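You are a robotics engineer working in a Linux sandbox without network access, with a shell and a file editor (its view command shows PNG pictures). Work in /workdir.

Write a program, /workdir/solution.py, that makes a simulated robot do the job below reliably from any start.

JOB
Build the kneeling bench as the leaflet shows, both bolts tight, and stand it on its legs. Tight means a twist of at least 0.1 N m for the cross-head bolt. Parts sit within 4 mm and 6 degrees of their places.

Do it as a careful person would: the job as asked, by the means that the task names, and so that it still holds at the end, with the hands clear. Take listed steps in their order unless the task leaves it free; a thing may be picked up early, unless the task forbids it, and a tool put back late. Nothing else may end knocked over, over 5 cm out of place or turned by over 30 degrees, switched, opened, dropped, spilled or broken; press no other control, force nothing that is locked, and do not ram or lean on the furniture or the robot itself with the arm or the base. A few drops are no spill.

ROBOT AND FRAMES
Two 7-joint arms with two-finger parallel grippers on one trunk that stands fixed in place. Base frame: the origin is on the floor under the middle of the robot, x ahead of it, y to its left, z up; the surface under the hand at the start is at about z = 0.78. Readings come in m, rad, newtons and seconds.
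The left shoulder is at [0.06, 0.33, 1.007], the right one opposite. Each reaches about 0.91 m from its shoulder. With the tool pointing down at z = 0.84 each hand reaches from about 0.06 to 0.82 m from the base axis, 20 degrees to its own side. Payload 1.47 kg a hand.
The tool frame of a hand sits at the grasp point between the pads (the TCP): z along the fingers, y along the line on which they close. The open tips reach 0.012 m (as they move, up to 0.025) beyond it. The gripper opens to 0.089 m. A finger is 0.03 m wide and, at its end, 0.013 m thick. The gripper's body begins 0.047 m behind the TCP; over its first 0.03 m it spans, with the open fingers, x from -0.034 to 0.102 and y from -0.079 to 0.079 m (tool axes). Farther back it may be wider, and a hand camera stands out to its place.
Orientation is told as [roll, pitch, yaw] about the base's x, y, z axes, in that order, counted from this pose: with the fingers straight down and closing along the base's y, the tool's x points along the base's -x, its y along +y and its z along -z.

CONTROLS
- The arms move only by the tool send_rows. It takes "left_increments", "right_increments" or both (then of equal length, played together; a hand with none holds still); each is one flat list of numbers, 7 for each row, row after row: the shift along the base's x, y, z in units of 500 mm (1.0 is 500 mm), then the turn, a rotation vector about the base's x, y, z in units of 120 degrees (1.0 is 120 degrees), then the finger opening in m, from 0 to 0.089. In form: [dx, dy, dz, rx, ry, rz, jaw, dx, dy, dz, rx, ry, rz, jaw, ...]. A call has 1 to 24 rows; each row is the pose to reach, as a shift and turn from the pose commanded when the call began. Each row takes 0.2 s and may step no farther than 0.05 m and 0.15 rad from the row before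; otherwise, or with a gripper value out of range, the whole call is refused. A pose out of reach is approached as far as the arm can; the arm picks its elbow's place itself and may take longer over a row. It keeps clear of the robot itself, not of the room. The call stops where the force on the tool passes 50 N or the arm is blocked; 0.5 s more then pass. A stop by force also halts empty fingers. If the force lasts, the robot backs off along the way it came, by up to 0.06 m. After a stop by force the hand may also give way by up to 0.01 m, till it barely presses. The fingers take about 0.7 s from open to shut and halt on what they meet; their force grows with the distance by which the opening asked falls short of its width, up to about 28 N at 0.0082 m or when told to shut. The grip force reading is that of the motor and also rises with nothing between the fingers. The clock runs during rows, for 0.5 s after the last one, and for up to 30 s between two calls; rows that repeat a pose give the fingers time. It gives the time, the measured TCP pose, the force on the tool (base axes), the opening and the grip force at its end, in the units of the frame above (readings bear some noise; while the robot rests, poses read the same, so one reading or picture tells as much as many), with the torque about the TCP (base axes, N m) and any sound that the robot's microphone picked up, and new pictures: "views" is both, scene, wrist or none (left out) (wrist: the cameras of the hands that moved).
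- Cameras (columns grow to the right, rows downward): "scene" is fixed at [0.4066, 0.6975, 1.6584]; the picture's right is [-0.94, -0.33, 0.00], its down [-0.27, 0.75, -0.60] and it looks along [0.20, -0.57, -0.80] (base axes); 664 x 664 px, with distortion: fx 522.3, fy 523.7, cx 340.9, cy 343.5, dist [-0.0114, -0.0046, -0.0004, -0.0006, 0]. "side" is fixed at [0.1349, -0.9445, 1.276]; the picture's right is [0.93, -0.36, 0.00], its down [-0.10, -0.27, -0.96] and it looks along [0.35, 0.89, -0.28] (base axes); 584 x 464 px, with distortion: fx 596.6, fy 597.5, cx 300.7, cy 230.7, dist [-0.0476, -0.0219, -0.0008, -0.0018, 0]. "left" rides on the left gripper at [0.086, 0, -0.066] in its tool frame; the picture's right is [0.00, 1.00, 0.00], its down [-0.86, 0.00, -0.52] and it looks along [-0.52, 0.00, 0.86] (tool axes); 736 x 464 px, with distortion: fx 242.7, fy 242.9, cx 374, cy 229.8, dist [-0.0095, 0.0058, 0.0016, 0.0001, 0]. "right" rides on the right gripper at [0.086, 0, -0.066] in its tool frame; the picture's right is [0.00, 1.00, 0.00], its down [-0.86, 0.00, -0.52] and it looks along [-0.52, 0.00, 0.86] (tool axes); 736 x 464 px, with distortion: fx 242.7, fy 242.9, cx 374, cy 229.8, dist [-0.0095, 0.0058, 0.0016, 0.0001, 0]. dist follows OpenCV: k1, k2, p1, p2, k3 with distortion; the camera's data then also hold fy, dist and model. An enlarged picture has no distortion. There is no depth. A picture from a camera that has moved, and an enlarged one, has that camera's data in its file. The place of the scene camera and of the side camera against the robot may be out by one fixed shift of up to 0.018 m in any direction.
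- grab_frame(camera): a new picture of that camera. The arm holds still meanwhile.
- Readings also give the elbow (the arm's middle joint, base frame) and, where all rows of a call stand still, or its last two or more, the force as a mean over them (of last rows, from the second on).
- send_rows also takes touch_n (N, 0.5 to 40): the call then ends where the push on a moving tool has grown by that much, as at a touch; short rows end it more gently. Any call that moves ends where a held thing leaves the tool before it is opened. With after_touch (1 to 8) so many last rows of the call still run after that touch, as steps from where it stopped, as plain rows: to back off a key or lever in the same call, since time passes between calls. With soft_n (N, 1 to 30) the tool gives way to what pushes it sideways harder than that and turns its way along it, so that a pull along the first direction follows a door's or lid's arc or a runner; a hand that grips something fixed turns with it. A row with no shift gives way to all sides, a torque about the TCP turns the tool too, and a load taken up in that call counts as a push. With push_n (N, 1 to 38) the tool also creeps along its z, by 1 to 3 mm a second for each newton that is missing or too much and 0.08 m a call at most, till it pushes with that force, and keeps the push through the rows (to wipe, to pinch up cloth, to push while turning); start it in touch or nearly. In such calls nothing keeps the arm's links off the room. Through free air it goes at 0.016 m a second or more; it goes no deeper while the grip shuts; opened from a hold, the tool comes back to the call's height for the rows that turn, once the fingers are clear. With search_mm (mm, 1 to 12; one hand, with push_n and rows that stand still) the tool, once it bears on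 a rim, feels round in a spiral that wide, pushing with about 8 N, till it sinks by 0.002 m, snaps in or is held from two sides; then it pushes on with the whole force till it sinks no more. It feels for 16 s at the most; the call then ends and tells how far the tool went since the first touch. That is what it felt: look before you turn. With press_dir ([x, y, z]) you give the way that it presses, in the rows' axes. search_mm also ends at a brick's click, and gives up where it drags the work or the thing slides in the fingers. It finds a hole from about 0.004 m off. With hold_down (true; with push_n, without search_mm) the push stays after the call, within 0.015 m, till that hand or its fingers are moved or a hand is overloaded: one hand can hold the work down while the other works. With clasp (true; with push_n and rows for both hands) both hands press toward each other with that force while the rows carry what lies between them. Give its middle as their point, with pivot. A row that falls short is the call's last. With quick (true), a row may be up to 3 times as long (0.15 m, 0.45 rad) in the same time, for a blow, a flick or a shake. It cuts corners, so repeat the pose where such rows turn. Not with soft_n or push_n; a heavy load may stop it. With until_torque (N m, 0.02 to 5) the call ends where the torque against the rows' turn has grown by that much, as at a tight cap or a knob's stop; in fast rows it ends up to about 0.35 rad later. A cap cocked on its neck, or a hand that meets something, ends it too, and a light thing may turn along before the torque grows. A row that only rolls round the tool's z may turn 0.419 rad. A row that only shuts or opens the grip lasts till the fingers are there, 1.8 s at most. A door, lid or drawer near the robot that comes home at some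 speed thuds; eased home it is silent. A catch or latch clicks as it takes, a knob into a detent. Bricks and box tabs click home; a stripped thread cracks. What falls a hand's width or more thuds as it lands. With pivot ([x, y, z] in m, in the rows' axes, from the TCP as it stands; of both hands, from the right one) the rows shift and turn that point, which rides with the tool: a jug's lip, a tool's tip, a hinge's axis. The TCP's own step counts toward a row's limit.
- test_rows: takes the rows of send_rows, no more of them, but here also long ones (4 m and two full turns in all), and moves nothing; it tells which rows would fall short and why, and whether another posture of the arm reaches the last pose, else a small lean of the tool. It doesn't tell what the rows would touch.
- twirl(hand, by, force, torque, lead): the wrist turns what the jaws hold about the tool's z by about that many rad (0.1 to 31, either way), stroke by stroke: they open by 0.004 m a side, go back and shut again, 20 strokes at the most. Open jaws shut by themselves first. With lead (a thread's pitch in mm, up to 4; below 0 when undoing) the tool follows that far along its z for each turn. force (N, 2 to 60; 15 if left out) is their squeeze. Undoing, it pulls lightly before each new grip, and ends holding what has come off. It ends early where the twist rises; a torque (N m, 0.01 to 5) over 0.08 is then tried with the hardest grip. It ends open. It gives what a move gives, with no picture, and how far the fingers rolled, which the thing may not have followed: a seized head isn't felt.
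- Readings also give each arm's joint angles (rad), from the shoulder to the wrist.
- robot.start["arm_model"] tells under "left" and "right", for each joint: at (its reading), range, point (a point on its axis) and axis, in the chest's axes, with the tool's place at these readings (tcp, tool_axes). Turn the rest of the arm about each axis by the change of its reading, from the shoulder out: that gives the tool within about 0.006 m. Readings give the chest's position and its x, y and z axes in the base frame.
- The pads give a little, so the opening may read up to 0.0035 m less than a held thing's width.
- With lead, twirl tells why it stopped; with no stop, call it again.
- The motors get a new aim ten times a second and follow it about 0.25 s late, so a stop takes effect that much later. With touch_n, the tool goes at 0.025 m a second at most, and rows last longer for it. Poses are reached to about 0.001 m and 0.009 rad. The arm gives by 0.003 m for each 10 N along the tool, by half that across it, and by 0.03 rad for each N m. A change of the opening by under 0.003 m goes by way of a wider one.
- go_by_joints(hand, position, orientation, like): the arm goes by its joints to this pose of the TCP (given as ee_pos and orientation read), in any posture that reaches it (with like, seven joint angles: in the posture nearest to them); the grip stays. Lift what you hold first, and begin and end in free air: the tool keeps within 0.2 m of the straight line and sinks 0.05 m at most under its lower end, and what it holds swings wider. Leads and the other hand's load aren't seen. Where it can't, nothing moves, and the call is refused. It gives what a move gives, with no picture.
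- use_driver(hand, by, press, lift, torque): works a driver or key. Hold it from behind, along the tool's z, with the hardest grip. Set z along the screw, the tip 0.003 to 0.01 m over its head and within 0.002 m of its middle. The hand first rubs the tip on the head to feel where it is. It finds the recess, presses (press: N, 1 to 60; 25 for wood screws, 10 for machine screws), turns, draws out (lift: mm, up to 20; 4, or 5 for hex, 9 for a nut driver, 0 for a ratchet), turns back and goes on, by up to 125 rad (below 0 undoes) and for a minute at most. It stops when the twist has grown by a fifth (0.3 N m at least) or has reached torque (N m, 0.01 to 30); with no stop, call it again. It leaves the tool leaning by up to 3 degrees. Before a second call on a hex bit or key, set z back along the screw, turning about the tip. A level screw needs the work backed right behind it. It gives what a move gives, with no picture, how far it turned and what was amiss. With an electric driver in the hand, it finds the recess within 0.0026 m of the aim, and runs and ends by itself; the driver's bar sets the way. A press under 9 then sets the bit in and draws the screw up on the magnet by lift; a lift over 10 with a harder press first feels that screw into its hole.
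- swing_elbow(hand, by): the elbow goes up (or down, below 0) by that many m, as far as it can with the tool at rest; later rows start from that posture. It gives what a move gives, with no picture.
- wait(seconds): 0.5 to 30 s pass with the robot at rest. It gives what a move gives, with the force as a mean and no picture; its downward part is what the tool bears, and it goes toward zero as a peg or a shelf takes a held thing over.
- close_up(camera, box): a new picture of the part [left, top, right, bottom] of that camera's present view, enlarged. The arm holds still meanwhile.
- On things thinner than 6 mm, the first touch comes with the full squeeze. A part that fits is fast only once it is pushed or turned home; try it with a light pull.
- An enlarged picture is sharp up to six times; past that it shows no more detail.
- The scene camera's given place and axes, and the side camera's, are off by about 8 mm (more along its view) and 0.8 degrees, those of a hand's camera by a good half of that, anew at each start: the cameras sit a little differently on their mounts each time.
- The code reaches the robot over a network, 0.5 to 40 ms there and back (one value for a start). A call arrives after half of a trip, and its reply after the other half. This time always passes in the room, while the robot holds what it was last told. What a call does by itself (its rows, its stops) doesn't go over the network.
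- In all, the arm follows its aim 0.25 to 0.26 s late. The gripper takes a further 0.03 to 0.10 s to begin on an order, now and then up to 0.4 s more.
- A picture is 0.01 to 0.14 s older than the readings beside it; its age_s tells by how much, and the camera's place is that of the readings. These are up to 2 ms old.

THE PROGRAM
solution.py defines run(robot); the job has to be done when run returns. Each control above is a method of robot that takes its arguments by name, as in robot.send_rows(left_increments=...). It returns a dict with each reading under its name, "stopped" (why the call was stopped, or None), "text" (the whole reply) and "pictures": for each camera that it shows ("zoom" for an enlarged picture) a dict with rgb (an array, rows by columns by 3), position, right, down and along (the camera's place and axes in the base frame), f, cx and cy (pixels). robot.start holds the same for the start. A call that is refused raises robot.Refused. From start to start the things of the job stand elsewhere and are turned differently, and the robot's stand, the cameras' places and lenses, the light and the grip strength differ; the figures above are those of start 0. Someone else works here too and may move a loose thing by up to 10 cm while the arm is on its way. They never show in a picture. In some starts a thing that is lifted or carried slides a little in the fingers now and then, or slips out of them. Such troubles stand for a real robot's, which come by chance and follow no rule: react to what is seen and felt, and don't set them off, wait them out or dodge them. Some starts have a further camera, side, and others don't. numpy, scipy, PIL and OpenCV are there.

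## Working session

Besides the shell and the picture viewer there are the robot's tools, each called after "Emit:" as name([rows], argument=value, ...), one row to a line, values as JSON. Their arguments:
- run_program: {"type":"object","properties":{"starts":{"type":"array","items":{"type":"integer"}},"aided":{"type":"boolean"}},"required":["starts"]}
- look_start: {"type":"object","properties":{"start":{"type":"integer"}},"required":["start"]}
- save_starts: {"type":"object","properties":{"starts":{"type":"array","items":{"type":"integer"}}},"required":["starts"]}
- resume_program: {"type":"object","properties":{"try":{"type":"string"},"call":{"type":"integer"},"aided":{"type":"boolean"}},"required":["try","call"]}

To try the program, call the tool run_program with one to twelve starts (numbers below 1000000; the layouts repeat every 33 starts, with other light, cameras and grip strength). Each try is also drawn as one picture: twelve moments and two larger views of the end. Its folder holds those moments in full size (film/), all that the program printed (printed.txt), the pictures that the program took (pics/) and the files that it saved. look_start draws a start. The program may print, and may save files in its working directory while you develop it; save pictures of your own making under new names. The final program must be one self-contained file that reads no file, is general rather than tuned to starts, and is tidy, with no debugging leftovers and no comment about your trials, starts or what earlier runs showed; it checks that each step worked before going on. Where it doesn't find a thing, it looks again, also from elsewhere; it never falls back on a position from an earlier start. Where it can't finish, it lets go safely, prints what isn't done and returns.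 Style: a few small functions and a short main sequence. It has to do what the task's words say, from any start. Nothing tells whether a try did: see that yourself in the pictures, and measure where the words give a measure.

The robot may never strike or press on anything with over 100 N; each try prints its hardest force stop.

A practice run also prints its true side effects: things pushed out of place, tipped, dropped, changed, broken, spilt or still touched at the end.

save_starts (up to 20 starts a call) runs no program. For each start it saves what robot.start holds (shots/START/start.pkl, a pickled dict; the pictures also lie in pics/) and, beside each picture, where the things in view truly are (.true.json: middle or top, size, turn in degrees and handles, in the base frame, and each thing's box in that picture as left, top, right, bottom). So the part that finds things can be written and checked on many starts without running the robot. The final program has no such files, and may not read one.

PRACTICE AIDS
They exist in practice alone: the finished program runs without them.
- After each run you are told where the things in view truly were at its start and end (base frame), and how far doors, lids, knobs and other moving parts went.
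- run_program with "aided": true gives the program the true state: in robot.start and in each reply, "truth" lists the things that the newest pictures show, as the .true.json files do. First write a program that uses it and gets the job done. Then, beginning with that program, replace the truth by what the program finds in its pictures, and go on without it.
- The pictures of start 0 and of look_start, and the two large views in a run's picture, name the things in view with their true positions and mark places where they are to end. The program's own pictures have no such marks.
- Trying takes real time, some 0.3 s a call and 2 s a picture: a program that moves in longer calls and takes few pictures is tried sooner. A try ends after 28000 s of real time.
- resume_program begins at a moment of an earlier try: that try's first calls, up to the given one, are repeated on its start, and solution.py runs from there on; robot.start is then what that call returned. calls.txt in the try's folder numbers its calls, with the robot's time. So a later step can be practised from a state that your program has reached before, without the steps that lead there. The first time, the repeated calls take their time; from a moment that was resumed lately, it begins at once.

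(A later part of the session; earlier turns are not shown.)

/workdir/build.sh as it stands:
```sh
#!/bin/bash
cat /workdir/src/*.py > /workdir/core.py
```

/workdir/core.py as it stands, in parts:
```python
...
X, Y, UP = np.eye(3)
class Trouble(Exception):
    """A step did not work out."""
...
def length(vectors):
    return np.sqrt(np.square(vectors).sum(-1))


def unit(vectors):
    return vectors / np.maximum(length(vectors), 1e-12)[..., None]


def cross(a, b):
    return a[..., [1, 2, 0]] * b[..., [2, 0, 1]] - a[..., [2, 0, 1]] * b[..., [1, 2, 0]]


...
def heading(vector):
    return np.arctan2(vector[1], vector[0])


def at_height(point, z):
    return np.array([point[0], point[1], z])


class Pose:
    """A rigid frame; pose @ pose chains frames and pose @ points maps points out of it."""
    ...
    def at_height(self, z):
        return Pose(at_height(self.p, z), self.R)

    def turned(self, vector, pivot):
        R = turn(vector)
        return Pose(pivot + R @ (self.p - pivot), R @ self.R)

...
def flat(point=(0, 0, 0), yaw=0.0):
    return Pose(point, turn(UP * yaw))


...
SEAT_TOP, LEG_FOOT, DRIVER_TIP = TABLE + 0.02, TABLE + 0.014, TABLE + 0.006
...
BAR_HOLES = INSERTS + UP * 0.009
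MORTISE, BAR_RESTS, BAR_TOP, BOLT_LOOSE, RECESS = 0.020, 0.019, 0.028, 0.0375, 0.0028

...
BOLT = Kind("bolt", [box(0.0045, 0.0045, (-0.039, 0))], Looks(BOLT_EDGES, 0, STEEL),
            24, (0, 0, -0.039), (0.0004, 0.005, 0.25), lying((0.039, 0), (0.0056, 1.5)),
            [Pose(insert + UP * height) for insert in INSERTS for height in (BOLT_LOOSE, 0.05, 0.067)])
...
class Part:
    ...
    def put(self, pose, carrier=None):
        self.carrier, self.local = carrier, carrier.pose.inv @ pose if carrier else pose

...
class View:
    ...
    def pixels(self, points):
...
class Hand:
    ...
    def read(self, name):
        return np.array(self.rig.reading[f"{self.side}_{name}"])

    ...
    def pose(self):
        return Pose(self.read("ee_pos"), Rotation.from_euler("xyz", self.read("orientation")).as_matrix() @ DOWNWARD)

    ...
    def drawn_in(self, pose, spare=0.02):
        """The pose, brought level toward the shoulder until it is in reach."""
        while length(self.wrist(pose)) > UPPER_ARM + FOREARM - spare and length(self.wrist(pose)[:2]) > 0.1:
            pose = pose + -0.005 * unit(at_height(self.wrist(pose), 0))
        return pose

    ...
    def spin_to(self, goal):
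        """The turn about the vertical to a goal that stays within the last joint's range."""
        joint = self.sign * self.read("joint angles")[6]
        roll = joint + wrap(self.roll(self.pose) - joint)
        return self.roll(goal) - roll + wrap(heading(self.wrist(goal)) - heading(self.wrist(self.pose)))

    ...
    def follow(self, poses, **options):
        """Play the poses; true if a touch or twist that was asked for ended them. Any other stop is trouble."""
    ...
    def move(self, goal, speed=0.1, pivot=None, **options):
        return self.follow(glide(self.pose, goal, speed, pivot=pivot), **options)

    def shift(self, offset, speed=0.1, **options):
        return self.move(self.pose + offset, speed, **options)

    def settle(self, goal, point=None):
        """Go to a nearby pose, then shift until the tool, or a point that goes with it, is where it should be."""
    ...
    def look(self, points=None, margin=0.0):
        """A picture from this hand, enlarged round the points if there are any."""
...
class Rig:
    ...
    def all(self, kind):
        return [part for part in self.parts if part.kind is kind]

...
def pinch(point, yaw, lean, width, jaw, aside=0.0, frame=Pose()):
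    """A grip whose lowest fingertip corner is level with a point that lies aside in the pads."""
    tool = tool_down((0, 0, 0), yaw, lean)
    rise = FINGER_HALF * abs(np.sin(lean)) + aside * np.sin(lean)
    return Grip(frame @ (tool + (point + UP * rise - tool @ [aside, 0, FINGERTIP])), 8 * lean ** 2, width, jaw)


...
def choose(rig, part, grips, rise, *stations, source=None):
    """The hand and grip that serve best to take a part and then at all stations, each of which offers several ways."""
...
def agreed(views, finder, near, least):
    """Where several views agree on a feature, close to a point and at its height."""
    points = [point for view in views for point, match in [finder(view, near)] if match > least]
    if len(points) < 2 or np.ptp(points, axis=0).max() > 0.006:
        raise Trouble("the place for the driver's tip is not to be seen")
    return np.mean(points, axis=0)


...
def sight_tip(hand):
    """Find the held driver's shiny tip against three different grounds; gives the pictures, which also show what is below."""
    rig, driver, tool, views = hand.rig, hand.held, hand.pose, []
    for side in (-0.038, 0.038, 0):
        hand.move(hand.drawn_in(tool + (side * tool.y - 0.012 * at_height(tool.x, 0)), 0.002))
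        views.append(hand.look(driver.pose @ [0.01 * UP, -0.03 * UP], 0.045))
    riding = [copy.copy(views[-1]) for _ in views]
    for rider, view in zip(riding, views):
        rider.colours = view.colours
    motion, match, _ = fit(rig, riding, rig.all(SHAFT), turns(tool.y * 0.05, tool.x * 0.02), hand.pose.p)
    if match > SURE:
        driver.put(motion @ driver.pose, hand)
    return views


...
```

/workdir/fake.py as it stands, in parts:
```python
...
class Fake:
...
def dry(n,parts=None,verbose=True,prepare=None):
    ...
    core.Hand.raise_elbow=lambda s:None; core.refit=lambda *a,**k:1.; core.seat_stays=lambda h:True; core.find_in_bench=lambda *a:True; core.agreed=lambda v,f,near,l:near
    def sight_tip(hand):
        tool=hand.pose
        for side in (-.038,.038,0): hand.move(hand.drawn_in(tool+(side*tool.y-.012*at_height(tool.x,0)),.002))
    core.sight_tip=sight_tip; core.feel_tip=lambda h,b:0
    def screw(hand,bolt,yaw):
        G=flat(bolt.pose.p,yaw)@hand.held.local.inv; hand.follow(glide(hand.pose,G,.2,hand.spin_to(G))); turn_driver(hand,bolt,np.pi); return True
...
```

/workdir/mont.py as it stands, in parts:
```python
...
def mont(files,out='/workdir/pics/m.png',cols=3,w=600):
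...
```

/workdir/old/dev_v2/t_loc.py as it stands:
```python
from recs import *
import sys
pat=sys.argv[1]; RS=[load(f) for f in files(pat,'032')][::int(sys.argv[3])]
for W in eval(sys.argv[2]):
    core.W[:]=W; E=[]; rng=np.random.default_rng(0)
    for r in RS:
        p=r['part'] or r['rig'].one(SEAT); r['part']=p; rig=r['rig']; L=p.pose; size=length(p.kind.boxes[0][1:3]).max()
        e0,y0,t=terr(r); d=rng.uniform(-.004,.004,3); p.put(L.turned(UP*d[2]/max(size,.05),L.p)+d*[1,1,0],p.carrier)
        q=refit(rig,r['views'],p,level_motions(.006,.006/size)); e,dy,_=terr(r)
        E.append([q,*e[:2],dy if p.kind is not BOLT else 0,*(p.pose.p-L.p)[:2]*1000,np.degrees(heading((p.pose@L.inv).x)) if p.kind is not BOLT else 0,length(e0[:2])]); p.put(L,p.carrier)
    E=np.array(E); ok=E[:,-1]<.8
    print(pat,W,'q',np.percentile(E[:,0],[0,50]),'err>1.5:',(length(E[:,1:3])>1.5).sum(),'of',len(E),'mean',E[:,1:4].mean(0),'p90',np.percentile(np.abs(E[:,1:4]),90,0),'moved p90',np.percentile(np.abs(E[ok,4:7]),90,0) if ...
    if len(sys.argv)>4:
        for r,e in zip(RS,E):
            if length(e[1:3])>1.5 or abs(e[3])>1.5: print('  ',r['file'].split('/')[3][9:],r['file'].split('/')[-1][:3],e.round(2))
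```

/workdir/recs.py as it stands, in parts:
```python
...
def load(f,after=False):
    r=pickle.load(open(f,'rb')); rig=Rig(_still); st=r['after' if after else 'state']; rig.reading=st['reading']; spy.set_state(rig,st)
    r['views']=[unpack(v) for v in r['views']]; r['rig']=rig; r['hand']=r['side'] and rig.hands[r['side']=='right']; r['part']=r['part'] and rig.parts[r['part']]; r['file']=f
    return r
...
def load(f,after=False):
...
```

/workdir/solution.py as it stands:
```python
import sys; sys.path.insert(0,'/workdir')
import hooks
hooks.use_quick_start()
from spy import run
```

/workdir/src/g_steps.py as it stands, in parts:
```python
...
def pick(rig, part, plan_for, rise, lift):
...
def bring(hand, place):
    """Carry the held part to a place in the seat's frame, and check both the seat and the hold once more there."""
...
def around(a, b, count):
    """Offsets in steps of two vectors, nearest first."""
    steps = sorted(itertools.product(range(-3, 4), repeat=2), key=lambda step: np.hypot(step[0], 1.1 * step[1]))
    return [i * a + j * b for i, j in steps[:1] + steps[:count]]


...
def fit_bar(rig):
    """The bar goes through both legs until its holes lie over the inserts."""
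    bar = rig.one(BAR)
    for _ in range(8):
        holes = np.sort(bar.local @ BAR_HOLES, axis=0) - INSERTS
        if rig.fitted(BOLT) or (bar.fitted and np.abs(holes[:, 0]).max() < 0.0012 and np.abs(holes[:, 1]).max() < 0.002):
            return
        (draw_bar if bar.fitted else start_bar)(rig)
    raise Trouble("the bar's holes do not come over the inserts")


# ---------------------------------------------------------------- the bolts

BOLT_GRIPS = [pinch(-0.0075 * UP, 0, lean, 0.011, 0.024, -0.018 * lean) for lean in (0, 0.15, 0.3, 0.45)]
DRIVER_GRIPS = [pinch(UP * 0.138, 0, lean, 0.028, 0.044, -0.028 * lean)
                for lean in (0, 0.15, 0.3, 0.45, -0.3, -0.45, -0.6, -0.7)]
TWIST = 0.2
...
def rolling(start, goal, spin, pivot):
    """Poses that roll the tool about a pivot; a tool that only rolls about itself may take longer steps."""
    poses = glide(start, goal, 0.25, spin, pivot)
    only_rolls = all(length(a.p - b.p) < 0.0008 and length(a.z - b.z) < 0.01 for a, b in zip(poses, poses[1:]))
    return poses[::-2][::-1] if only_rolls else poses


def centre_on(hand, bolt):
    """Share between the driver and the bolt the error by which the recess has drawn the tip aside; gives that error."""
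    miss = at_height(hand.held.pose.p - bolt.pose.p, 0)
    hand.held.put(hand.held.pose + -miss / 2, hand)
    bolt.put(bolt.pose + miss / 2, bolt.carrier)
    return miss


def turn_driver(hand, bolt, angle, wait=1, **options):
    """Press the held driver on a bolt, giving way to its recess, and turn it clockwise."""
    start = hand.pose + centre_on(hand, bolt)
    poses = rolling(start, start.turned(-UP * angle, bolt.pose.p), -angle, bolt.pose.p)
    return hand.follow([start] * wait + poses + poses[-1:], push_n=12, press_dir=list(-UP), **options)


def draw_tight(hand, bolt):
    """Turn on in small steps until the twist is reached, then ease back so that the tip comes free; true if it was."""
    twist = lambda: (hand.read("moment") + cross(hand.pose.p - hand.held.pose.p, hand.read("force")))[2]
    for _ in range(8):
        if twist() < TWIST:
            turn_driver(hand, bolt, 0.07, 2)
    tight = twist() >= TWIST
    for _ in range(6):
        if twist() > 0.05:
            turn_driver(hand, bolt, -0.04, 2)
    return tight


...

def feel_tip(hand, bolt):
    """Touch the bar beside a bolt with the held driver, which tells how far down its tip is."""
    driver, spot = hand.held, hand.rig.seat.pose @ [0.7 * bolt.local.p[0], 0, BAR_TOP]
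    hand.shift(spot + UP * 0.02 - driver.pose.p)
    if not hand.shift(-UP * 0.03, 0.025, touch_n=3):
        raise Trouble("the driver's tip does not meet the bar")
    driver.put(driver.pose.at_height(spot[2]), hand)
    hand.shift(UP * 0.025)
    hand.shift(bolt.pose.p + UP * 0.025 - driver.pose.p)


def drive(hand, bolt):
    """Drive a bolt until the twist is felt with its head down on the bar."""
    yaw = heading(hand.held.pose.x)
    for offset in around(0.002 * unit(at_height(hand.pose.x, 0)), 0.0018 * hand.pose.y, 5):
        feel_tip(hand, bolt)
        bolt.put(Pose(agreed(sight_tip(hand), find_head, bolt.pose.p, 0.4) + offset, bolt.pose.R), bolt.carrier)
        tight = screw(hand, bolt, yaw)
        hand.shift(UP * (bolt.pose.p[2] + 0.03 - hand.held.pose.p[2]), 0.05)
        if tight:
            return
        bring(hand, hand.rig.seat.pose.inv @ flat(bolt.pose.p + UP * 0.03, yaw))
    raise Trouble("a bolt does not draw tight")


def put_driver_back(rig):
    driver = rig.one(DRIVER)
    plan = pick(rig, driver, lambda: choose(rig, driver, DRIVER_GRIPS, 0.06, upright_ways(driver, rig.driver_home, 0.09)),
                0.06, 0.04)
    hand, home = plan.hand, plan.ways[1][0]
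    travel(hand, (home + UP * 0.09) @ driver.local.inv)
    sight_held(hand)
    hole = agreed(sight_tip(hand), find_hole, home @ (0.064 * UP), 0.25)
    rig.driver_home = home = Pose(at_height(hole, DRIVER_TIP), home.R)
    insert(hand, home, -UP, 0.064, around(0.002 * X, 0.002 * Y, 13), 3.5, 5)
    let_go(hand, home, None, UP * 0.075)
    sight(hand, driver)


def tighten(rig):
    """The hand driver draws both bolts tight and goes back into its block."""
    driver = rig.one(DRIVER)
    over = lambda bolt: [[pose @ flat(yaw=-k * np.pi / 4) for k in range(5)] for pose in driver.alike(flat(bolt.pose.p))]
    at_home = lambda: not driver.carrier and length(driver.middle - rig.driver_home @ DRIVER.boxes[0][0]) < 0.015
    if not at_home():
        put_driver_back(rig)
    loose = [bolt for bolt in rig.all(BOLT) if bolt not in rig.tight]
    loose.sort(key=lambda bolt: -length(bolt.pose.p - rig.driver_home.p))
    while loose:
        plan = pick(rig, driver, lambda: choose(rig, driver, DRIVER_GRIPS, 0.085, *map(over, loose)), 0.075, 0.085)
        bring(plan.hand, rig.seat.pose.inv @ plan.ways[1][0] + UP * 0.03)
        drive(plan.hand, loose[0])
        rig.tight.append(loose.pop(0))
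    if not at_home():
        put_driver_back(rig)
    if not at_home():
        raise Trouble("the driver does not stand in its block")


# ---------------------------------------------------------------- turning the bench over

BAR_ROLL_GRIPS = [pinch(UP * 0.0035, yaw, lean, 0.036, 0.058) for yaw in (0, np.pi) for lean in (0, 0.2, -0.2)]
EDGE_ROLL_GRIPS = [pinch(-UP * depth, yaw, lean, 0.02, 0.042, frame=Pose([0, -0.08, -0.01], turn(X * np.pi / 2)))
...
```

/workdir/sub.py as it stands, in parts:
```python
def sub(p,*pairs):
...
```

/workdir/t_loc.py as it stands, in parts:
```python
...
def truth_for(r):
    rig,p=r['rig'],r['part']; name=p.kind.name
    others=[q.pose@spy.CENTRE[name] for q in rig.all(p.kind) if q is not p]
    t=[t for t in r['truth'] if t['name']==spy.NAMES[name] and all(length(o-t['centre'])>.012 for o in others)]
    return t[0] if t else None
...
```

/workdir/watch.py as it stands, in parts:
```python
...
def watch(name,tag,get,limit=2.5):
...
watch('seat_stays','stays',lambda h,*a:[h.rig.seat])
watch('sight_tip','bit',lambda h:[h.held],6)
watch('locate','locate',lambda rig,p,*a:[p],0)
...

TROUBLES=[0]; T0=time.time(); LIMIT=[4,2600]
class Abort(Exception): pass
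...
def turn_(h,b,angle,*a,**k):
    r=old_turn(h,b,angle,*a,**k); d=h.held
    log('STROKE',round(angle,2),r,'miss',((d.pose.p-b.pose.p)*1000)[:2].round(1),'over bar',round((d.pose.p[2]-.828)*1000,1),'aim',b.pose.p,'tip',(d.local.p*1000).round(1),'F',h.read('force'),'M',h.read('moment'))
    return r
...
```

```bash
cd /workdir; cat runs/017_start6/solution.py | tail -40 | cut -c1-220; grep -n -i -E "driver|rad|seat" runs/017_start6/log.txt | cut -c1-400 | tail -12;  grep -n -i -E "driver|rad" runs/016_start6/log.txt | cut -c1-400 | tail -6
```

```text
import sys; sys.path.insert(0,'/workdir')
from dev import *
def run(robot):
    rig,L,R,seat=resume6(robot)
    ax=seat.x
    tp=lambda:[(t['centre'],t.get('yaw',t.get('now')),t.get('tilt')) for t in rig.robot.grab_frame(camera='scene')['truth'] if ('bolt' in t['name'] and t['centre'][2]>.8) or 'electric cross screwdriver' in t['name']]
    H=seat@[-.085,0,.028]; R.jaw=.022
    R.shift(UP*.2); park(R)
    D=np.array([.36,.415,1.006])
    d=tool_down(D-UP*.044,np.radians(1)); L.jaw=.06; 
    go(L,d,1.1); L.look(); L.grip(0); show(L,'driver'); d=L.pose; L.shift(UP*.2,.1); log(tp())
    a=tool_down(H+UP*(.010+.176+.006),np.radians(1)); L.move(a.at_height(1.17),spin=L.spin_to(a)); L.move(a,.1); L.settle(a); L.look(H,.03); log(tp()); zoom(rig,'scene',H+UP*.03,50)
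    for tq,pr in ((.2,10.),(.25,12.),(.3,20.)):
        rig.call('use_driver',hand='left',by=60.,press=pr,lift=4.,torque=tq); show(L,f'drv'); log(tp()); L.aim=L.pose
        L.shift(UP*.008,.03); L.look(H,.03); L.move(a+UP*-.006,.05,spin=L.spin_to(a))
    L.move(a.at_height(1.17)); L.move(d.at_height(1.17),spin=L.spin_to(d)); L.move(d+UP*.075,.1); L.settle(d+UP*.075); L.look(D-UP*.156,.03); L.move(d+-UP*.01,.03,touch_n=6); show(L,'back'); L.grip(.06); L.shift(UP*.08);
1:driver l 246.6 [0.3594, 0.4154, 0.9622] [-0.003, 0.003, -3.121] F [-0.02, -0.08, 0.16] M [0.0, 0.02, 0.0] jaw 0.042 27.8 q [ 0.5 -0.7 -0.6  2.5 -0.4  1.2  0.1]
1:driver l 249.4 [0.3599, 0.4154, 0.976] [0.001, 0.002, 1.584] F [0.09, 0.15, -0.03] M [-0.01, 0.0, 0.01] jaw 0.0418 27.9 q [ 0.9 -1.  -0.9  2.5 -0.7  1.5 -1.1]
```

```bash
cd /workdir; for r in runs/04[4-7]_* runs/03[678]_*; do echo $r $(stat -c '%w' $r/solution.py | cut -c12-19) log: $(stat -c '%w' $r/log.txt | cut -c12-19) - $(stat -c '%y' $r/log.txt | cut -c12-19) film $(stat -c '%y' $r/film.png | cut -c12-19) $(tail -1 $r/printed.txt | cut -c1-30); done; nproc; uptime
```

```text
runs/044_start85 20:19:32 log: - film 00:00:00 3.3 ok 3.0 -0.004
runs/045_start3 20:23:29 log: 20:23:31 - 20:50:21 film 00:00:00 sim 928 real 1610
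runs/045_start37 20:23:28 log: 20:23:30 - 20:51:20 film 00:00:00 sim 954 real 1671
runs/045_start85 20:23:28 log: 20:23:30 - 20:32:00 film 00:00:00 sim 338 real 510
runs/046_start104 20:59:00 log: 20:59:02 - 21:28:26 film 00:00:00 sim 951 real 1764
runs/046_start108 20:59:00 log: 20:59:02 - 21:39:28 film 00:00:00 sim 1245 real 2425
runs/046_start85 20:59:00 log: 20:59:02 - 21:22:36 film 00:00:00 sim 733 real 1414
runs/047_start106 21:57:49 log: 21:57:50 - 22:32:26 film 00:00:00 sim 1130 real 2075
runs/047_start108 21:57:45 log: 21:57:46 - 22:27:35 film 00:00:00 sim 906 real 1788
runs/047_start85 21:57:48 log: 21:57:49 - 22:25:33 film 00:00:00 sim 825 real 1663
runs/036_start34 log: - film
runs/037_start67 17:13:33 log: 17:13:35 - 17:35:24 film 00:00:00 sim 787 real 1308
runs/037_start68 17:13:31 log: 17:13:35 - 17:29:00 film 00:00:00 sim 594 real 924
runs/037_start71 17:13:33 log: 17:13:36 - 17:52:49 film 00:00:00 sim 1348 real 2352
runs/037_start73 17:13:52 log: 17:13:55 - 17:31:48 film 00:00:00 sim 691 real 1074
runs/037_start83 17:13:54 log: 17:13:55 - 17:27:02 film 00:00:00 sim 510 real 787
runs/037_start85 17:13:33 log: 17:13:35 - 17:31:50 film 00:00:00 sim 674 real 1094
runs/038_start3 18:00:57 log: 18:01:02 - 18:07:48 film 00:00:00 sim 292 real 405
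runs/038_start33 18:00:57 log: 18:01:02 - 18:06:18 film 00:00:00 sim 221 real 315
runs/038_start40 18:00:25 log: 18:00:29 - 18:05:00 film 00:00:00 sim 199 real 270
runs/038_start6 18:00:58 log: 18:01:03 - 18:05:59 film 00:00:00 sim 216 real 296
runs/038_start68 18:00:51 log: 18:00:54 - 18:08:17 film 00:00:00 sim 321 real 442
runs/038_start71 18:00:25 log: 18:00:26 - 18:05:49 film 00:00:00 sim 234 real 321
runs/038_start73 18:00:24 log: 18:00:26 - 18:19:55 film 00:00:00 sim 684 real 1167
runs/038_start85 18:00:25 log: 18:00:29 - 18:16:32 film 00:00:00 sim 591 real 963
2
 22:53:36 up  6:21,  0 users,  load average: 0.03, 0.03, 0.00stat: cannot statx 'runs/044_start85/log.txt': No such file or directory
stat: cannot statx 'runs/044_start85/log.txt': No such file or directory
stat: cannot statx 'runs/036_start34/solution.py': No such file or directory
stat: cannot statx 'runs/036_start34/log.txt': No such file or directory
stat: cannot statx 'runs/036_start34/log.txt': No such file or directory
stat: cannot statx 'runs/036_start34/film.png': No such file or directory
tail: cannot open 'runs/036_start34/printed.txt' for reading: No such file or directory
```

```bash
cd /workdir; cp -r src old/src_2300; cat sub.py; cat > /tmp/e1.py <<'E'
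from sub import sub
sub('g',('def centre_on','def draw_tight'),'''def centre_on(hand, bolt):
    """Share the error by which the recess has drawn the tip aside between the driver's slant and the bolt's place."""
    driver, grip = hand.held, hand.pose.p
    miss, arm = at_height(driver.pose.p - bolt.pose.p, 0), driver.pose.p - grip
    driver.put(driver.pose.turned(cross(miss / 2, arm) / (arm @ arm), grip), hand)
    bolt.put(bolt.pose + miss / 2, bolt.carrier)
    return miss


def turn_driver(hand, bolt, angle, wait, press, **options):
    """Press the held driver on a bolt, giving way to its recess, and turn it clockwise."""
    start = hand.pose + centre_on(hand, bolt)
    poses = rolling(start, start.turned(-UP * angle, bolt.pose.p), -angle, bolt.pose.p)
    return hand.follow([start] * wait + poses + poses[-1:], push_n=press, press_dir=list(-UP), **options)


''',
'turn_driver(hand, bolt, 0.07, 2)','turn_driver(hand, bolt, 0.07, 2, 12)',
'turn_driver(hand, bolt, -0.04, 2)','turn_driver(hand, bolt, -0.04, 2, 12)',
('def screw(','def feel_tip'),'''def has_slid(driver):
    """Whether the driver has slid so far down in the fingers that it needs a new grip."""
    return driver.carrier is not None and length(driver.local.p) > 0.171


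def screw(hand, bolt, yaw):
    """Half turns with the driver, for as long as its tip stays on the bolt; true once the twist is reached."""
    driver = hand.held
    for _ in range(16):
        above = flat(bolt.pose.p + UP * 0.005, yaw) @ driver.local.inv
        hand.follow(rolling(hand.pose, above, hand.spin_to(above), driver.pose.p))
        hand.settle(above, above @ driver.local.p)
        for angle, wait in ((0.8, 4), (np.pi - 0.8, 1)):
            if turn_driver(hand, bolt, angle, wait, 8, until_torque=0.12) and draw_tight(hand, bolt):
                return True
            tip = driver.pose.p - bolt.pose.p
            if tip[2] < -RECESS - 0.003 or length(tip[:2]) > 0.005:
                return False
        centre_on(hand, bolt)
        bolt.put(bolt.pose.at_height(max(bolt.pose.p[2] - PITCH / 2, SEAT_TOP + BOLT_TIGHT)), bolt.carrier)
        driver.put(driver.pose.at_height(min(driver.pose.p[2], bolt.pose.p[2] - RECESS / 2)), hand)
        if has_slid(driver):
            break
        hand.shift(UP * 0.009, 0.06)
    return False


''',
('def drive(','def put_driver_back'),'''def drive(hand, bolt):
    """Drive a bolt until the twist is felt with its head down on the bar, or until the driver needs a new grip."""
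    rig, driver, yaw = hand.rig, hand.held, heading(hand.held.pose.x)
    for offset in around(0.002 * unit(at_height(hand.pose.x, 0)), 0.0018 * hand.pose.y, 5):
        feel_tip(hand, bolt)
        bolt.put(Pose(agreed(sight_tip(hand, bolt.pose.p), find_head, bolt.pose.p, 0.4) + offset, bolt.pose.R), bolt.carrier)
        twisted, pressing = screw(hand, bolt, yaw), hand.pose
        hand.shift(UP * (bolt.pose.p[2] + 0.02 - driver.pose.p[2]), 0.05)
        if twisted:
            feel_tip(hand, bolt)
            if 0 < (pressing @ driver.local.p)[2] - SEAT_TOP - BAR_TOP + 0.004 < 0.007:
                return rig.tight.append(bolt)
        if has_slid(driver):
            return
        bring(hand, rig.seat.pose.inv @ flat(bolt.pose.p + UP * 0.03, yaw))
    raise Trouble("a bolt does not draw tight")


''',
'''    hole = agreed(sight_tip(hand), find_hole, home @ (0.064 * UP), 0.25)
''','''    hole = agreed(sight_tip(hand, home @ (0.064 * UP)), find_hole, home @ (0.064 * UP), 0.25)
''',
('''    if not at_home():
        put_driver_back(rig)
    loose =''','''

# ---------------------------------------------------------------- turning the bench'''),'''    for _ in range(8):
        loose = [bolt for bolt in rig.all(BOLT) if bolt not in rig.tight]
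        loose.sort(key=lambda bolt: -length(bolt.pose.p - rig.driver_home.p))
        if not at_home() and (not loose or not driver.carrier or has_slid(driver)):
            put_driver_back(rig)
        elif loose:
            plan = pick(rig, driver, lambda: choose(rig, driver, DRIVER_GRIPS, 0.085, *map(over, loose)), 0.075, 0.085)
            bring(plan.hand, rig.seat.pose.inv @ plan.ways[1][0] + UP * 0.03)
            drive(plan.hand, loose[0])
        else:
            return
    raise Trouble("the driver does not stay in the fingers or in its block")
''',
'pinch(UP * 0.138, 0, lean, 0.028','pinch(UP * 0.13, 0, lean, 0.028')
sub('b','MORTISE, BAR_RESTS, BAR_TOP, BOLT_LOOSE, RECESS = 0.020, 0.019, 0.028, 0.0375, 0.0028','''MORTISE, BAR_RESTS, BAR_TOP = 0.020, 0.019, 0.028
BOLT_LOOSE, BOLT_TIGHT, PITCH, RECESS = 0.0375, 0.032, 0.001, 0.0028''')
sub('f',('def sight_tip','    riding ='),'''def sight_tip(hand, target):
    """Find the held driver's shiny tip against three different grounds; gives the pictures of a target taken on the way."""
    rig, driver, tool, views, of_target = hand.rig, hand.held, hand.pose, [], []
    for side in (-0.038, 0.038, 0):
        hand.move(hand.drawn_in(tool + (side * tool.y - 0.012 * at_height(tool.x, 0)), 0.002))
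        views.append(hand.look(driver.pose @ [0.02 * UP, -0.01 * UP], 0.03))
        of_target.append(hand.look(target, 0.035))
''','''        driver.put(motion @ driver.pose, hand)
    return views''','''        driver.put(motion @ driver.pose, hand)
    return of_target''')
E
python /tmp/e1.py; ./build.sh; sed -n '/^def screw/,/^# ---.*turning the bench/p' src/g_steps.py; cat fake.py
```

```text
def sub(p,*pairs):
    p='/workdir/src/'+[f for f in __import__('os').listdir('/workdir/src') if f.startswith(p)][0]
    s=open(p).read()
    for a,b in zip(pairs[::2],pairs[1::2]):
        if isinstance(a,tuple):
            i=s.index(a[0]); j=s.index(a[1],i) if a[1] else len(s); s=s[:i]+b+s[j:]
        else:
            assert s.count(a)==1,(p,a,s.count(a)); s=s.replace(a,b)
    open(p,'w').write(s)
def screw(hand, bolt, yaw):
    """Half turns with the driver, for as long as its tip stays on the bolt; true once the twist is reached."""
    driver = hand.held
    for _ in range(16):
        above = flat(bolt.pose.p + UP * 0.005, yaw) @ driver.local.inv
        hand.follow(rolling(hand.pose, above, hand.spin_to(above), driver.pose.p))
        hand.settle(above, above @ driver.local.p)
        for angle, wait in ((0.8, 4), (np.pi - 0.8, 1)):
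            if turn_driver(hand, bolt, angle, wait, 8, until_torque=0.12) and draw_tight(hand, bolt):
                return True
            tip = driver.pose.p - bolt.pose.p
            if tip[2] < -RECESS - 0.003 or length(tip[:2]) > 0.005:
                return False
        centre_on(hand, bolt)
        bolt.put(bolt.pose.at_height(max(bolt.pose.p[2] - PITCH / 2, SEAT_TOP + BOLT_TIGHT)), bolt.carrier)
        driver.put(driver.pose.at_height(min(driver.pose.p[2], bolt.pose.p[2] - RECESS / 2)), hand)
        if has_slid(driver):
            break
        hand.shift(UP * 0.009, 0.06)
    return False


def feel_tip(hand, bolt):
    """Touch the bar beside a bolt with the held driver, which tells how far down its tip is."""
    driver, spot = hand.held, hand.rig.seat.pose @ [0.7 * bolt.local.p[0], 0, BAR_TOP]
    hand.shift(spot + UP * 0.02 - driver.pose.p)
    if not hand.shift(-UP * 0.03, 0.025, touch_n=3):
        raise Trouble("the driver's tip does not meet the bar")
    driver.put(driver.pose.at_height(spot[2]), hand)
    hand.shift(UP * 0.025)
    hand.shift(bolt.pose.p + UP * 0.025 - driver.pose.p)


def drive(hand, bolt):
    """Drive a bolt until the twist is felt with its head down on the bar, or until the driver needs a new grip."""
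    rig, driver, yaw = hand.rig, hand.held, heading(hand.held.pose.x)
    for offset in around(0.002 * unit(at_height(hand.pose.x, 0)), 0.0018 * hand.pose.y, 5):
        feel_tip(hand, bolt)
        bolt.put(Pose(agreed(sight_tip(hand, bolt.pose.p), find_head, bolt.pose.p, 0.4) + offset, bolt.pose.R), bolt.carrier)
        twisted, pressing = screw(hand, bolt, yaw), hand.pose
        hand.shift(UP * (bolt.pose.p[2] + 0.02 - driver.pose.p[2]), 0.05)
        if twisted:
            feel_tip(hand, bolt)
            if 0 < (pressing @ driver.local.p)[2] - SEAT_TOP - BAR_TOP + 0.004 < 0.007:
                return rig.tight.append(bolt)
        if has_slid(driver):
            return
        bring(hand, rig.seat.pose.inv @ flat(bolt.pose.p + UP * 0.03, yaw))
    raise Trouble("a bolt does not draw tight")


def put_driver_back(rig):
    driver = rig.one(DRIVER)
    plan = pick(rig, driver, lambda: choose(rig, driver, DRIVER_GRIPS, 0.06, upright_ways(driver, rig.driver_home, 0.09)),
                0.06, 0.04)
    hand, home = plan.hand, plan.ways[1][0]
    travel(hand, (home + UP * 0.09) @ driver.local.inv)
    sight_held(hand)
    hole = agreed(sight_tip(hand, home @ (0.064 * UP)), find_hole, home @ (0.064 * UP), 0.25)
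    rig.driver_home = home = Pose(at_height(hole, DRIVER_TIP), home.R)
    insert(hand, home, -UP, 0.064, around(0.002 * X, 0.002 * Y, 13), 3.5, 5)
    let_go(hand, home, None, UP * 0.075)
    sight(hand, driver)


def tighten(rig):
    """The hand driver draws both bolts tight and goes back into its block."""
    driver = rig.one(DRIVER)
    over = lambda bolt: [[pose @ flat(yaw=-k * np.pi / 4) for k in range(5)] for pose in driver.alike(flat(bolt.pose.p))]
    at_home = lambda: not driver.carrier and length(driver.middle - rig.driver_home @ DRIVER.boxes[0][0]) < 0.015
    for _ in range(8):
        loose = [bolt for bolt in rig.all(BOLT) if bolt not in rig.tight]
        loose.sort(key=lambda bolt: -length(bolt.pose.p - rig.driver_home.p))
        if not at_home() and (not loose or not driver.carrier or has_slid(driver)):
            put_driver_back(rig)
        elif loose:
            plan = pick(rig, driver, lambda: choose(rig, driver, DRIVER_GRIPS, 0.085, *map(over, loose)), 0.075, 0.085)
            bring(plan.hand, rig.seat.pose.inv @ plan.ways[1][0] + UP * 0.03)
            drive(plan.hand, loose[0])
        else:
            return
    raise Trouble("the driver does not stay in the fingers or in its block")


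# ---------------------------------------------------------------- turning the bench over
"""kinematic dry run of the planner on saved layouts"""
import sys,pickle,time,traceback
import numpy as np, core
from core import *
from lay import things
from scipy.spatial.transform import Rotation as Ro
def from_truth(t):
    n=t['name']; c=np.array(t['centre']); y=np.radians(t.get('yaw',0))
    if n=='bench seat':
        y=y if np.sin(y)>0 else y+np.pi
        return Part(SEAT,flat(at_height(c,SEAT_TOP),y))
    if n=='bench leg': return Part(LEG,flat(at_height(c,LEG_FOOT),y+np.pi))
    if n=='locking bar': return Part(BAR,flat(at_height(c,TABLE+.009),y))
    if n=='cross-head bolt': return Part(BOLT,flat(at_height(c,TABLE+.039),0))
    if n=='electric cross screwdriver': return Part(POWER_DRIVER,flat(at_height(c,DRIVER_TIP),y))
    if n=='cross screwdriver': return Part(DRIVER,flat(at_height(c,DRIVER_TIP),y))
    if n=='tool block': return Part(TOOL_BLOCK,flat(at_height(c,TABLE),y))
    if n=='leg holder': return Part(HOLDER,flat(at_height(c,TABLE),y))
def complete(parts):
    k=lambda K:[p for p in parts if p.kind is K]
    seat=k(SEAT)[0].pose
    if not k(POWER_DRIVER): parts+= [Part(POWER_DRIVER,(seat@flat([.36,0,0])).at_height(DRIVER_TIP)),Part(DRIVER,(seat@flat([.36,-.083,0])).at_height(DRIVER_TIP))]
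    if not k(TOOL_BLOCK):
        a,b=k(POWER_DRIVER)[0].pose.p,k(DRIVER)[0].pose.p; parts.append(Part(TOOL_BLOCK,flat(at_height((a+b)/2,TABLE),heading(b-a))))
    if not k(HOLDER):
        a,b=sorted(k(LEG),key=lambda l:-(l.pose.p@seat.x)); d=unit(b.pose.p-a.pose.p); parts.append(Part(HOLDER,flat(at_height(a.pose.p+.06*d,TABLE),heading(d))))
    return parts
class Fake:
    def __init__(s,n):
        s.start=pickle.load(open(f'shots/{n}/start.pkl','rb')); s.r=dict(s.start); s.t=0; s.calls=0; s.trace=[]
    def send_rows(s,touch_n=None,until_torque=None,push_n=None,press_dir=None,**kw):
        for h in s.rig.hands:
            inc=kw.get(h.side+'_increments')
            if inc is None: continue
            inc=np.reshape(inc,(-1,7)); assert len(inc)<=24
            P=h.pose; prev=P
            for r in inc:
                Q=Pose(P.p+r[:3]*.5,turn(r[3:6]*np.radians(120))@P.R)
                assert length(Q.p-prev.p)<=.05 and length(turn_vector(Q.R@prev.R.T))<=(.419 if length(Q.p-prev.p)<.002 and length(Q.z-prev.z)<.03 else .15),('step',length(Q.p-prev.p)); prev=Q
                assert h.spare_reach(Q)>-.003,('reach',h.side,Q.p)
                s.trace.append((h.side,Q))
            s.r=dict(s.r); s.r[h.side+'_ee_pos']=list(Q.p); s.r[h.side+'_orientation']=list(Ro.from_matrix(Q.R@DOWNWARD).as_euler('xyz'))
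            s.r[h.side+'_opening']=r[6] if r[6]>0 else s.width
            q=list(s.r[h.side+'_joint angles']); q[6]=h.sign*h.roll(Q); s.r[h.side+'_joint angles']=q
            s.t+=len(inc)*.2+.5; s.calls+=1
        s.r['stopped']=None; s.r['text']=''
        return s.r
    def test_rows(s,**kw): return {'text':'every row is in reach'}
def surveyed(n):
    import glob,spy
    for f in sorted(glob.glob(f'/workdir/runs/*_start{n}/rec/*survey*'))[::-1]:
        P=[Part(spy.KINDS[k],Pose(p,R)) for k,p,R,c in pickle.load(open(f,'rb'))['after']['parts'][1:] if k not in('bit','shaft')]
        if len(P)==11: return P
def dry(n,parts=None,verbose=True,prepare=None):
    f=Fake(n); rig=Rig(f); f.rig=rig; out=[]
    rig.parts+=parts or surveyed(n) or complete([p for p in map(from_truth,{(t['name'],tuple(np.round(t['centre'],2))):t for t in things(n)}.values()) if p])
    d=rig.one(DRIVER); rig.parts.append(Part(SHAFT,d.pose)); rig.one(SHAFT).put(d.pose,d); rig.driver_home=d.pose
    for name in 'sight sight_held sight_seat'.split(): setattr(core,name,lambda *a:None)
    core.Hand.look=lambda *a:None
    core.Hand.raise_elbow=lambda s:None; core.refit=lambda *a,**k:1.; core.seat_stays=lambda h:True; core.find_in_bench=lambda *a:True; core.agreed=lambda v,f,near,l:near
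    def sight_tip(hand):
        tool=hand.pose
        for side in (-.038,.038,0): hand.move(hand.drawn_in(tool+(side*tool.y-.012*at_height(tool.x,0)),.002))
    core.sight_tip=sight_tip; core.feel_tip=lambda h,b:0
    def screw(hand,bolt,yaw):
        G=flat(bolt.pose.p,yaw)@hand.held.local.inv; hand.follow(glide(hand.pose,G,.2,hand.spin_to(G))); turn_driver(hand,bolt,np.pi); return True
    core.screw=screw
    def close_on(hand,part,grip):
        f.width=grip.width; P=part.pose@grip.pose
        out.append(f"{part.kind.name[:3]}:{hand.side[0]} ln{np.arccos(min(1,-P.z[2])):.2f} r{hand.roll(P):.1f} s{hand.spare_reach(P)*1000:.0f}")
        old(hand,part,grip)
    old=dry.close_on; core.close_on=close_on
    t=time.time(); rig.front=rig.one(SEAT).pose
    try:
        for h in rig.hands: h.move(h.drawn_in(h.pose.at_height(max(h.pose.p[2],1.1))))
        if prepare: prepare(rig)
        for name,step in STEPS[1:]: step(rig)
        finish(rig)
        res='ok'
    except Exception as e:
        res='FAIL '+repr(e)+(traceback.format_exc()[-600:] if not isinstance(e,Trouble) else str([f.name for f in traceback.extract_tb(e.__traceback__)][1:]))
    if verbose: print(n,res,f't={f.t:.0f} calls={f.calls} cpu={time.time()-t:.0f}',' | '.join(out) if verbose>1 or res!='ok' else '',flush=True)
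    return res
dry.close_on=core.close_on
if __name__=='__main__':
    for n in map(int,sys.argv[1:]): dry(n)
```

```bash
cd /workdir; cat > /tmp/e1.py <<'E'
from sub import sub
sub('g',('def screw(','def feel_tip'),'''def screw(hand, bolt, yaw):
    """Half turns with the driver, for as long as its tip stays on the bolt; true once the twist is reached."""
    driver, lowest = hand.held, SEAT_TOP + BAR_TOP + 0.0003
    for _ in range(16):
        above = flat(bolt.pose.p + UP * 0.005, yaw) @ driver.local.inv
        hand.follow(rolling(hand.pose, above, hand.spin_to(above), driver.pose.p))
        hand.settle(above, above @ driver.local.p)
        for angle, wait in ((0.8, 4), (np.pi - 0.8, 1)):
            resists = turn_driver(hand, bolt, angle, wait, 8, until_torque=0.12)
            if driver.pose.p[2] < lowest or length((driver.pose.p - bolt.pose.p)[:2]) > 0.005:
                return False
            if resists and draw_tight(hand, bolt):
                return True
        centre_on(hand, bolt)
        head = max(min(bolt.pose.p[2] - PITCH / 2, driver.pose.p[2] + RECESS), SEAT_TOP + BOLT_TIGHT)
        bolt.put(bolt.pose.at_height(head), bolt.carrier)
        driver.put(driver.pose.at_height(min(driver.pose.p[2], head - RECESS / 2)), hand)
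        if has_slid(driver):
            break
        lowest = driver.pose.p[2] - RECESS - 0.002
        hand.shift(UP * 0.009, 0.06)
    return False


''',
'''            if 0 < (pressing @ driver.local.p)[2] - SEAT_TOP - BAR_TOP + 0.004 < 0.007:
                return rig.tight.append(bolt)
        if has_slid(driver):
            return
''','''            if -0.004 < (pressing @ driver.local.p)[2] - SEAT_TOP - BAR_TOP < 0.003:
                rig.tight.append(bolt)
        if bolt in rig.tight or has_slid(driver):
            return
''',
('''    for _ in range(8):
        loose =''','''            bring(plan.hand, rig.seat'''),'''
    def plan_for():
        plan = choose(rig, driver, DRIVER_GRIPS, 0.085, *map(over, loose))
        return plan if plan.hand else choose(rig, driver, DRIVER_GRIPS, 0.085, over(loose[0]))

    for _ in range(8):
        loose = [bolt for bolt in rig.all(BOLT) if bolt not in rig.tight]
        loose.sort(key=lambda bolt: -length(bolt.pose.p - rig.driver_home.p))
        if not at_home() and not (loose and driver.carrier and not has_slid(driver) and plan_for().hand):
            put_driver_back(rig)
        elif loose:
            plan = pick(rig, driver, plan_for, 0.075, 0.085)
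''')
s=open('fake.py').read()
s=s.replace('def sight_tip(hand):','def sight_tip(hand,target):').replace('turn_driver(hand,bolt,np.pi); return True','turn_driver(hand,bolt,np.pi,1,8); hand.held.put(hand.held.pose.at_height(.829),hand); return True')
open('fake.py','w').write(s)
s=open('watch.py').read()
s=s.replace("watch('sight_tip','bit',lambda h:[h.held],6)","watch('sight_tip','bit',lambda h,t:[h.held],6)").replace("LIMIT=[4,2600]","LIMIT=[5,3000]")
s=s.replace("'tip',(d.local.p*1000).round(1),","'tip',(d.local.p*1000).round(1),'lean',round(float(np.arccos(min(1,-h.pose.z[2]))),3),")
open('watch.py','w').write(s)
E
python /tmp/e1.py; ./build.sh; (OMP_NUM_THREADS=1 python fake.py 0 1 2 3 4 5 6 7 8 9 > /tmp/f1.txt 2>&1 &) ; OMP_NUM_THREADS=1 python fake.py 10 11 12 13 14 15 16 17 18 19 2>&1 | cut -c1-400; sleep 5; cut -c1-400 /tmp/f1.txt
```

```text
10 ok t=437 calls=222 cpu=7 
11 ok t=431 calls=220 cpu=10 
12 ok t=451 calls=229 cpu=10 
13 ok t=444 calls=224 cpu=9 
14 ok t=456 calls=233 cpu=14 
15 ok t=462 calls=235 cpu=17 
16 ok t=443 calls=222 cpu=14 
17 ok t=458 calls=231 cpu=15 
18 ok t=455 calls=230 cpu=13 
19 ok t=426 calls=216 cpu=13 
0 ok t=439 calls=222 cpu=8 
1 ok t=466 calls=235 cpu=9 
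2 ok t=451 calls=229 cpu=8 
3 ok t=452 calls=229 cpu=9 
4 ok t=427 calls=218 cpu=10 
5 ok t=444 calls=229 cpu=14 
6 ok t=449 calls=230 cpu=13 
7 ok t=446 calls=227 cpu=12 
8 ok t=435 calls=222 cpu=12 
9 ok t=437 calls=223 cpu=12 
```

```bash
cd /workdir; cat t_loc.py; ls runs/038_*/rec/*drop* | cat -n; ls runs/*/rec/*locate* | cat -n | tail -40
```

```text
from recs import *
import sys,time
BAD=('038_start3/rec/010','038_start33/rec/009','038_start6/rec/004','038_start68/rec/004','038_start68/rec/005','038_start71/rec/009')
F=[f for f in files('drop','038') if 'driver' not in f and not any(b in f for b in BAD)]+files('drop','04[7-9]')+files('drop','05?')
def truth_for(r):
    rig,p=r['rig'],r['part']; name=p.kind.name
    others=[q.pose@spy.CENTRE[name] for q in rig.all(p.kind) if q is not p]
    t=[t for t in r['truth'] if t['name']==spy.NAMES[name] and all(length(o-t['centre'])>.012 for o in others)]
    return t[0] if t else None
def test(f):
    r=load(f); rig=r['rig']; p=r['part']; t=truth_for(r); V=list(r['views']); used=[0]
    if t is None: return None
    if p.carrier in rig.hands: p.put(p.pose)
    def ld(rig,point):
        used[0]+=1; return V[2*used[0]-2:2*used[0]]
    core.look_down=ld; t0=time.time(); core.NOTE=[]
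    try: core.locate(rig,p); res=''
    except Trouble as e: res='NOT SEEN'
    e=(p.pose@spy.CENTRE[p.kind.name]-t['centre'])*1000; per=360 if p.kind in (LEG,BOLT,DRIVER) else 180
    tilt=np.degrees(np.arccos(np.clip(p.pose.z[2],-1,1)))
    ok=length(e)<4 and abs(tilt-t['tilt'])<(10 if p.kind is BOLT else 3) and not res
    print('ok ' if ok else 'BAD',F.index(f),f[18:].replace('/rec','').replace('_drop','')[:-4],e.round(0),f"tilt {tilt:.0f}/{t['tilt']} yaw {np.degrees(heading(p.pose.x)):.0f}/{t['yaw']} z {t['centre'][2]} looks {used[0]} {time.time()-t0:.0f}s",res,*core.NOTE,flush=True)
    return r
if __name__=='__main__':
    a=sys.argv[1]
    for f in (F[int(a[1:])::2] if a[0]=='h' else [F[int(k)] for k in sys.argv[1:]]): test(f)
     1	runs/038_start3/rec/007_drop_bolt.pkl
     2	runs/038_start3/rec/008_drop_bolt.pkl
     3	runs/038_start3/rec/009_drop_leg.pkl
     4	runs/038_start3/rec/010_drop_bar.pkl
     5	runs/038_start3/rec/011_drop_driver.pkl
     6	runs/038_start33/rec/007_drop_bolt.pkl
     7	runs/038_start33/rec/008_drop_bolt.pkl
     8	runs/038_start33/rec/009_drop_leg.pkl
     9	runs/038_start33/rec/010_drop_driver.pkl
    10	runs/038_start40/rec/001_drop_bolt.pkl
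    11	runs/038_start40/rec/002_drop_bolt.pkl
    12	runs/038_start40/rec/003_drop_leg.pkl
    13	runs/038_start40/rec/004_drop_driver.pkl
    14	runs/038_start6/rec/001_drop_bolt.pkl
    15	runs/038_start6/rec/002_drop_bolt.pkl
    16	runs/038_start6/rec/003_drop_leg.pkl
    17	runs/038_start6/rec/004_drop_leg.pkl
    18	runs/038_start6/rec/005_drop_driver.pkl
    19	runs/038_start68/rec/001_drop_bolt.pkl
    20	runs/038_start68/rec/002_drop_bolt.pkl
    21	runs/038_start68/rec/003_drop_bar.pkl
    22	runs/038_start68/rec/004_drop_leg.pkl
    23	runs/038_start68/rec/005_drop_leg.pkl
    24	runs/038_start68/rec/006_drop_driver.pkl
    25	runs/038_start71/rec/007_drop_bolt.pkl
    26	runs/038_start71/rec/008_drop_bar.pkl
    27	runs/038_start71/rec/009_drop_leg.pkl
    28	runs/038_start71/rec/010_drop_driver.pkl
    10	runs/034_start3/rec/015_locate_leg.pkl
    11	runs/034_start3/rec/017_locate_leg.pkl
    12	runs/034_start3/rec/018_locate_leg.pkl
    13	runs/034_start3/rec/019_locate_leg.pkl
    14	runs/034_start3/rec/020_locate_leg.pkl
    15	runs/034_start3/rec/021_locate_leg.pkl
    16	runs/034_start3/rec/022_locate_leg.pkl
    17	runs/034_start3/rec/023_locate_leg.pkl
    18	runs/034_start3/rec/041_locate_bar.pkl
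    19	runs/034_start3/rec/042_locate_bar.pkl
    20	runs/034_start6/rec/022_locate_bar.pkl
    21	runs/034_start6/rec/023_locate_bar.pkl
    22	runs/034_start6/rec/024_locate_bar.pkl
    23	runs/034_start6/rec/025_locate_bar.pkl
    24	runs/034_start6/rec/026_locate_bar.pkl
    25	runs/034_start6/rec/027_locate_bar.pkl
    26	runs/034_start6/rec/028_locate_bar.pkl
    27	runs/034_start6/rec/029_locate_bar.pkl
    28	runs/034_start6/rec/039_locate_bar.pkl
    29	runs/035_start19/rec/022_locate_seat.pkl
    30	runs/035_start19/rec/025_locate_bar.pkl
    31	runs/035_start19/rec/027_locate_bar.pkl
    32	runs/035_start19/rec/028_locate_bar.pkl
    33	runs/035_start19/rec/029_locate_bar.pkl
    34	runs/035_start34/rec/017_locate_bar.pkl
    35	runs/035_start38/rec/018_locate_bar.pkl
    36	runs/035_start38/rec/045_locate_driver.pkl
    37	runs/035_start40/rec/028_locate_bar.pkl
    38	runs/035_start40/rec/029_locate_bar.pkl
    39	runs/035_start40/rec/030_locate_bar.pkl
    40	runs/037_start68/rec/017_locate_bar.pkl
    41	runs/037_start68/rec/046_locate_bolt.pkl
    42	runs/037_start71/rec/063_locate_seat.pkl
    43	runs/037_start71/rec/064_locate_seat.pkl
    44	runs/037_start71/rec/065_locate_seat.pkl
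    45	runs/037_start83/rec/042_locate_bolt.pkl
    46	runs/047_start106/rec/020_locate_bar.pkl
    47	runs/047_start106/rec/042_locate_bolt.pkl
    48	runs/047_start108/rec/015_locate_bar.pkl
    49	runs/047_start108/rec/070_locate_driver.pkl
```

```bash
cd /workdir; cat > t_x.py <<'E'
from t_loc import *; from mont import mont
ims=[]
for k,f in enumerate(F):
    if 'bolt' not in f: continue
    r=load(f); t=truth_for(r)
    if t is None: continue
    c=np.array(t['centre']); print(k,f[18:-14],c,t['tilt'],t['yaw'],'from',r['part'].middle, 'in seat',r['rig'].seat.pose.inv@c)
    if t['tilt']<20: continue
    for v in r['views'][:4]:
        px=v.pixels(c); w=int(.04*v.f[0]/length(c-v.camera.p))
        im=cv2.getRectSubPix(v.rgb[...,::-1].copy(),(2*w,2*w),tuple(map(float,px))); im=cv2.resize(im,(200,200),interpolation=cv2.INTER_CUBIC); cv2.putText(im,f'{k} {w}',(3,12),0,.4,(0,255,255)); ims.append(im)
mont(ims,cols=8,w=200)
E
OMP_NUM_THREADS=1 python t_x.py
```

```text
0 start3/rec/007 [0.58 0.35 0.78] 85 0.0 from [0.55 0.31 0.9 ] in seat [ 0.32 -0.21 -0.02]
1 start3/rec/008 [0.55 0.01 0.78] 85 105.0 from [0.54 0.04 0.9 ] in seat [-0.02 -0.16 -0.02]
3 start33/rec/007 [0.48 0.13 0.8 ] 85 -38.0 from [0.48 0.12 0.85] in seat [ 0.03 -0.03  0.  ]
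4 start33/rec/008 [0.57 0.24 0.8 ] 0 -41.0 from [0.53 0.22 0.85] in seat [ 0.14 -0.12 -0.  ]
5 start40/rec/001 [0.53 0.02 0.82] 0 175.0 from [0.51 0.02 0.85] in seat [-0.08 -0.08  0.02]
6 start40/rec/002 [0.51 0.16 0.82] 0 172.0 from [0.48 0.17 0.86] in seat [ 0.07 -0.06  0.02]
8 start6/rec/001 [ 0.39 -0.02  0.8 ] 85 107.0 from [ 0.38 -0.02  0.86] in seat [-0.08 -0.03  0.  ]
9 start6/rec/002 [0.4  0.18 0.82] 0 8.0 from [0.38 0.15 0.9 ] in seat [ 0.12 -0.03  0.02]
11 start68/rec/001 [0.32 0.03 0.8 ] 85 -4.0 from [0.33 0.01 0.9 ] in seat [0.01 0.01 0.  ]
12 start68/rec/002 [0.34 0.08 0.8 ] 85 26.0 from [0.33 0.11 0.88] in seat [ 0.06 -0.02  0.  ]
14 start71/rec/007 [0.48 0.16 0.8 ] 0 81.0 from [0.47 0.15 0.9 ] in seat [ 0.11 -0.11 -0.  ]
```

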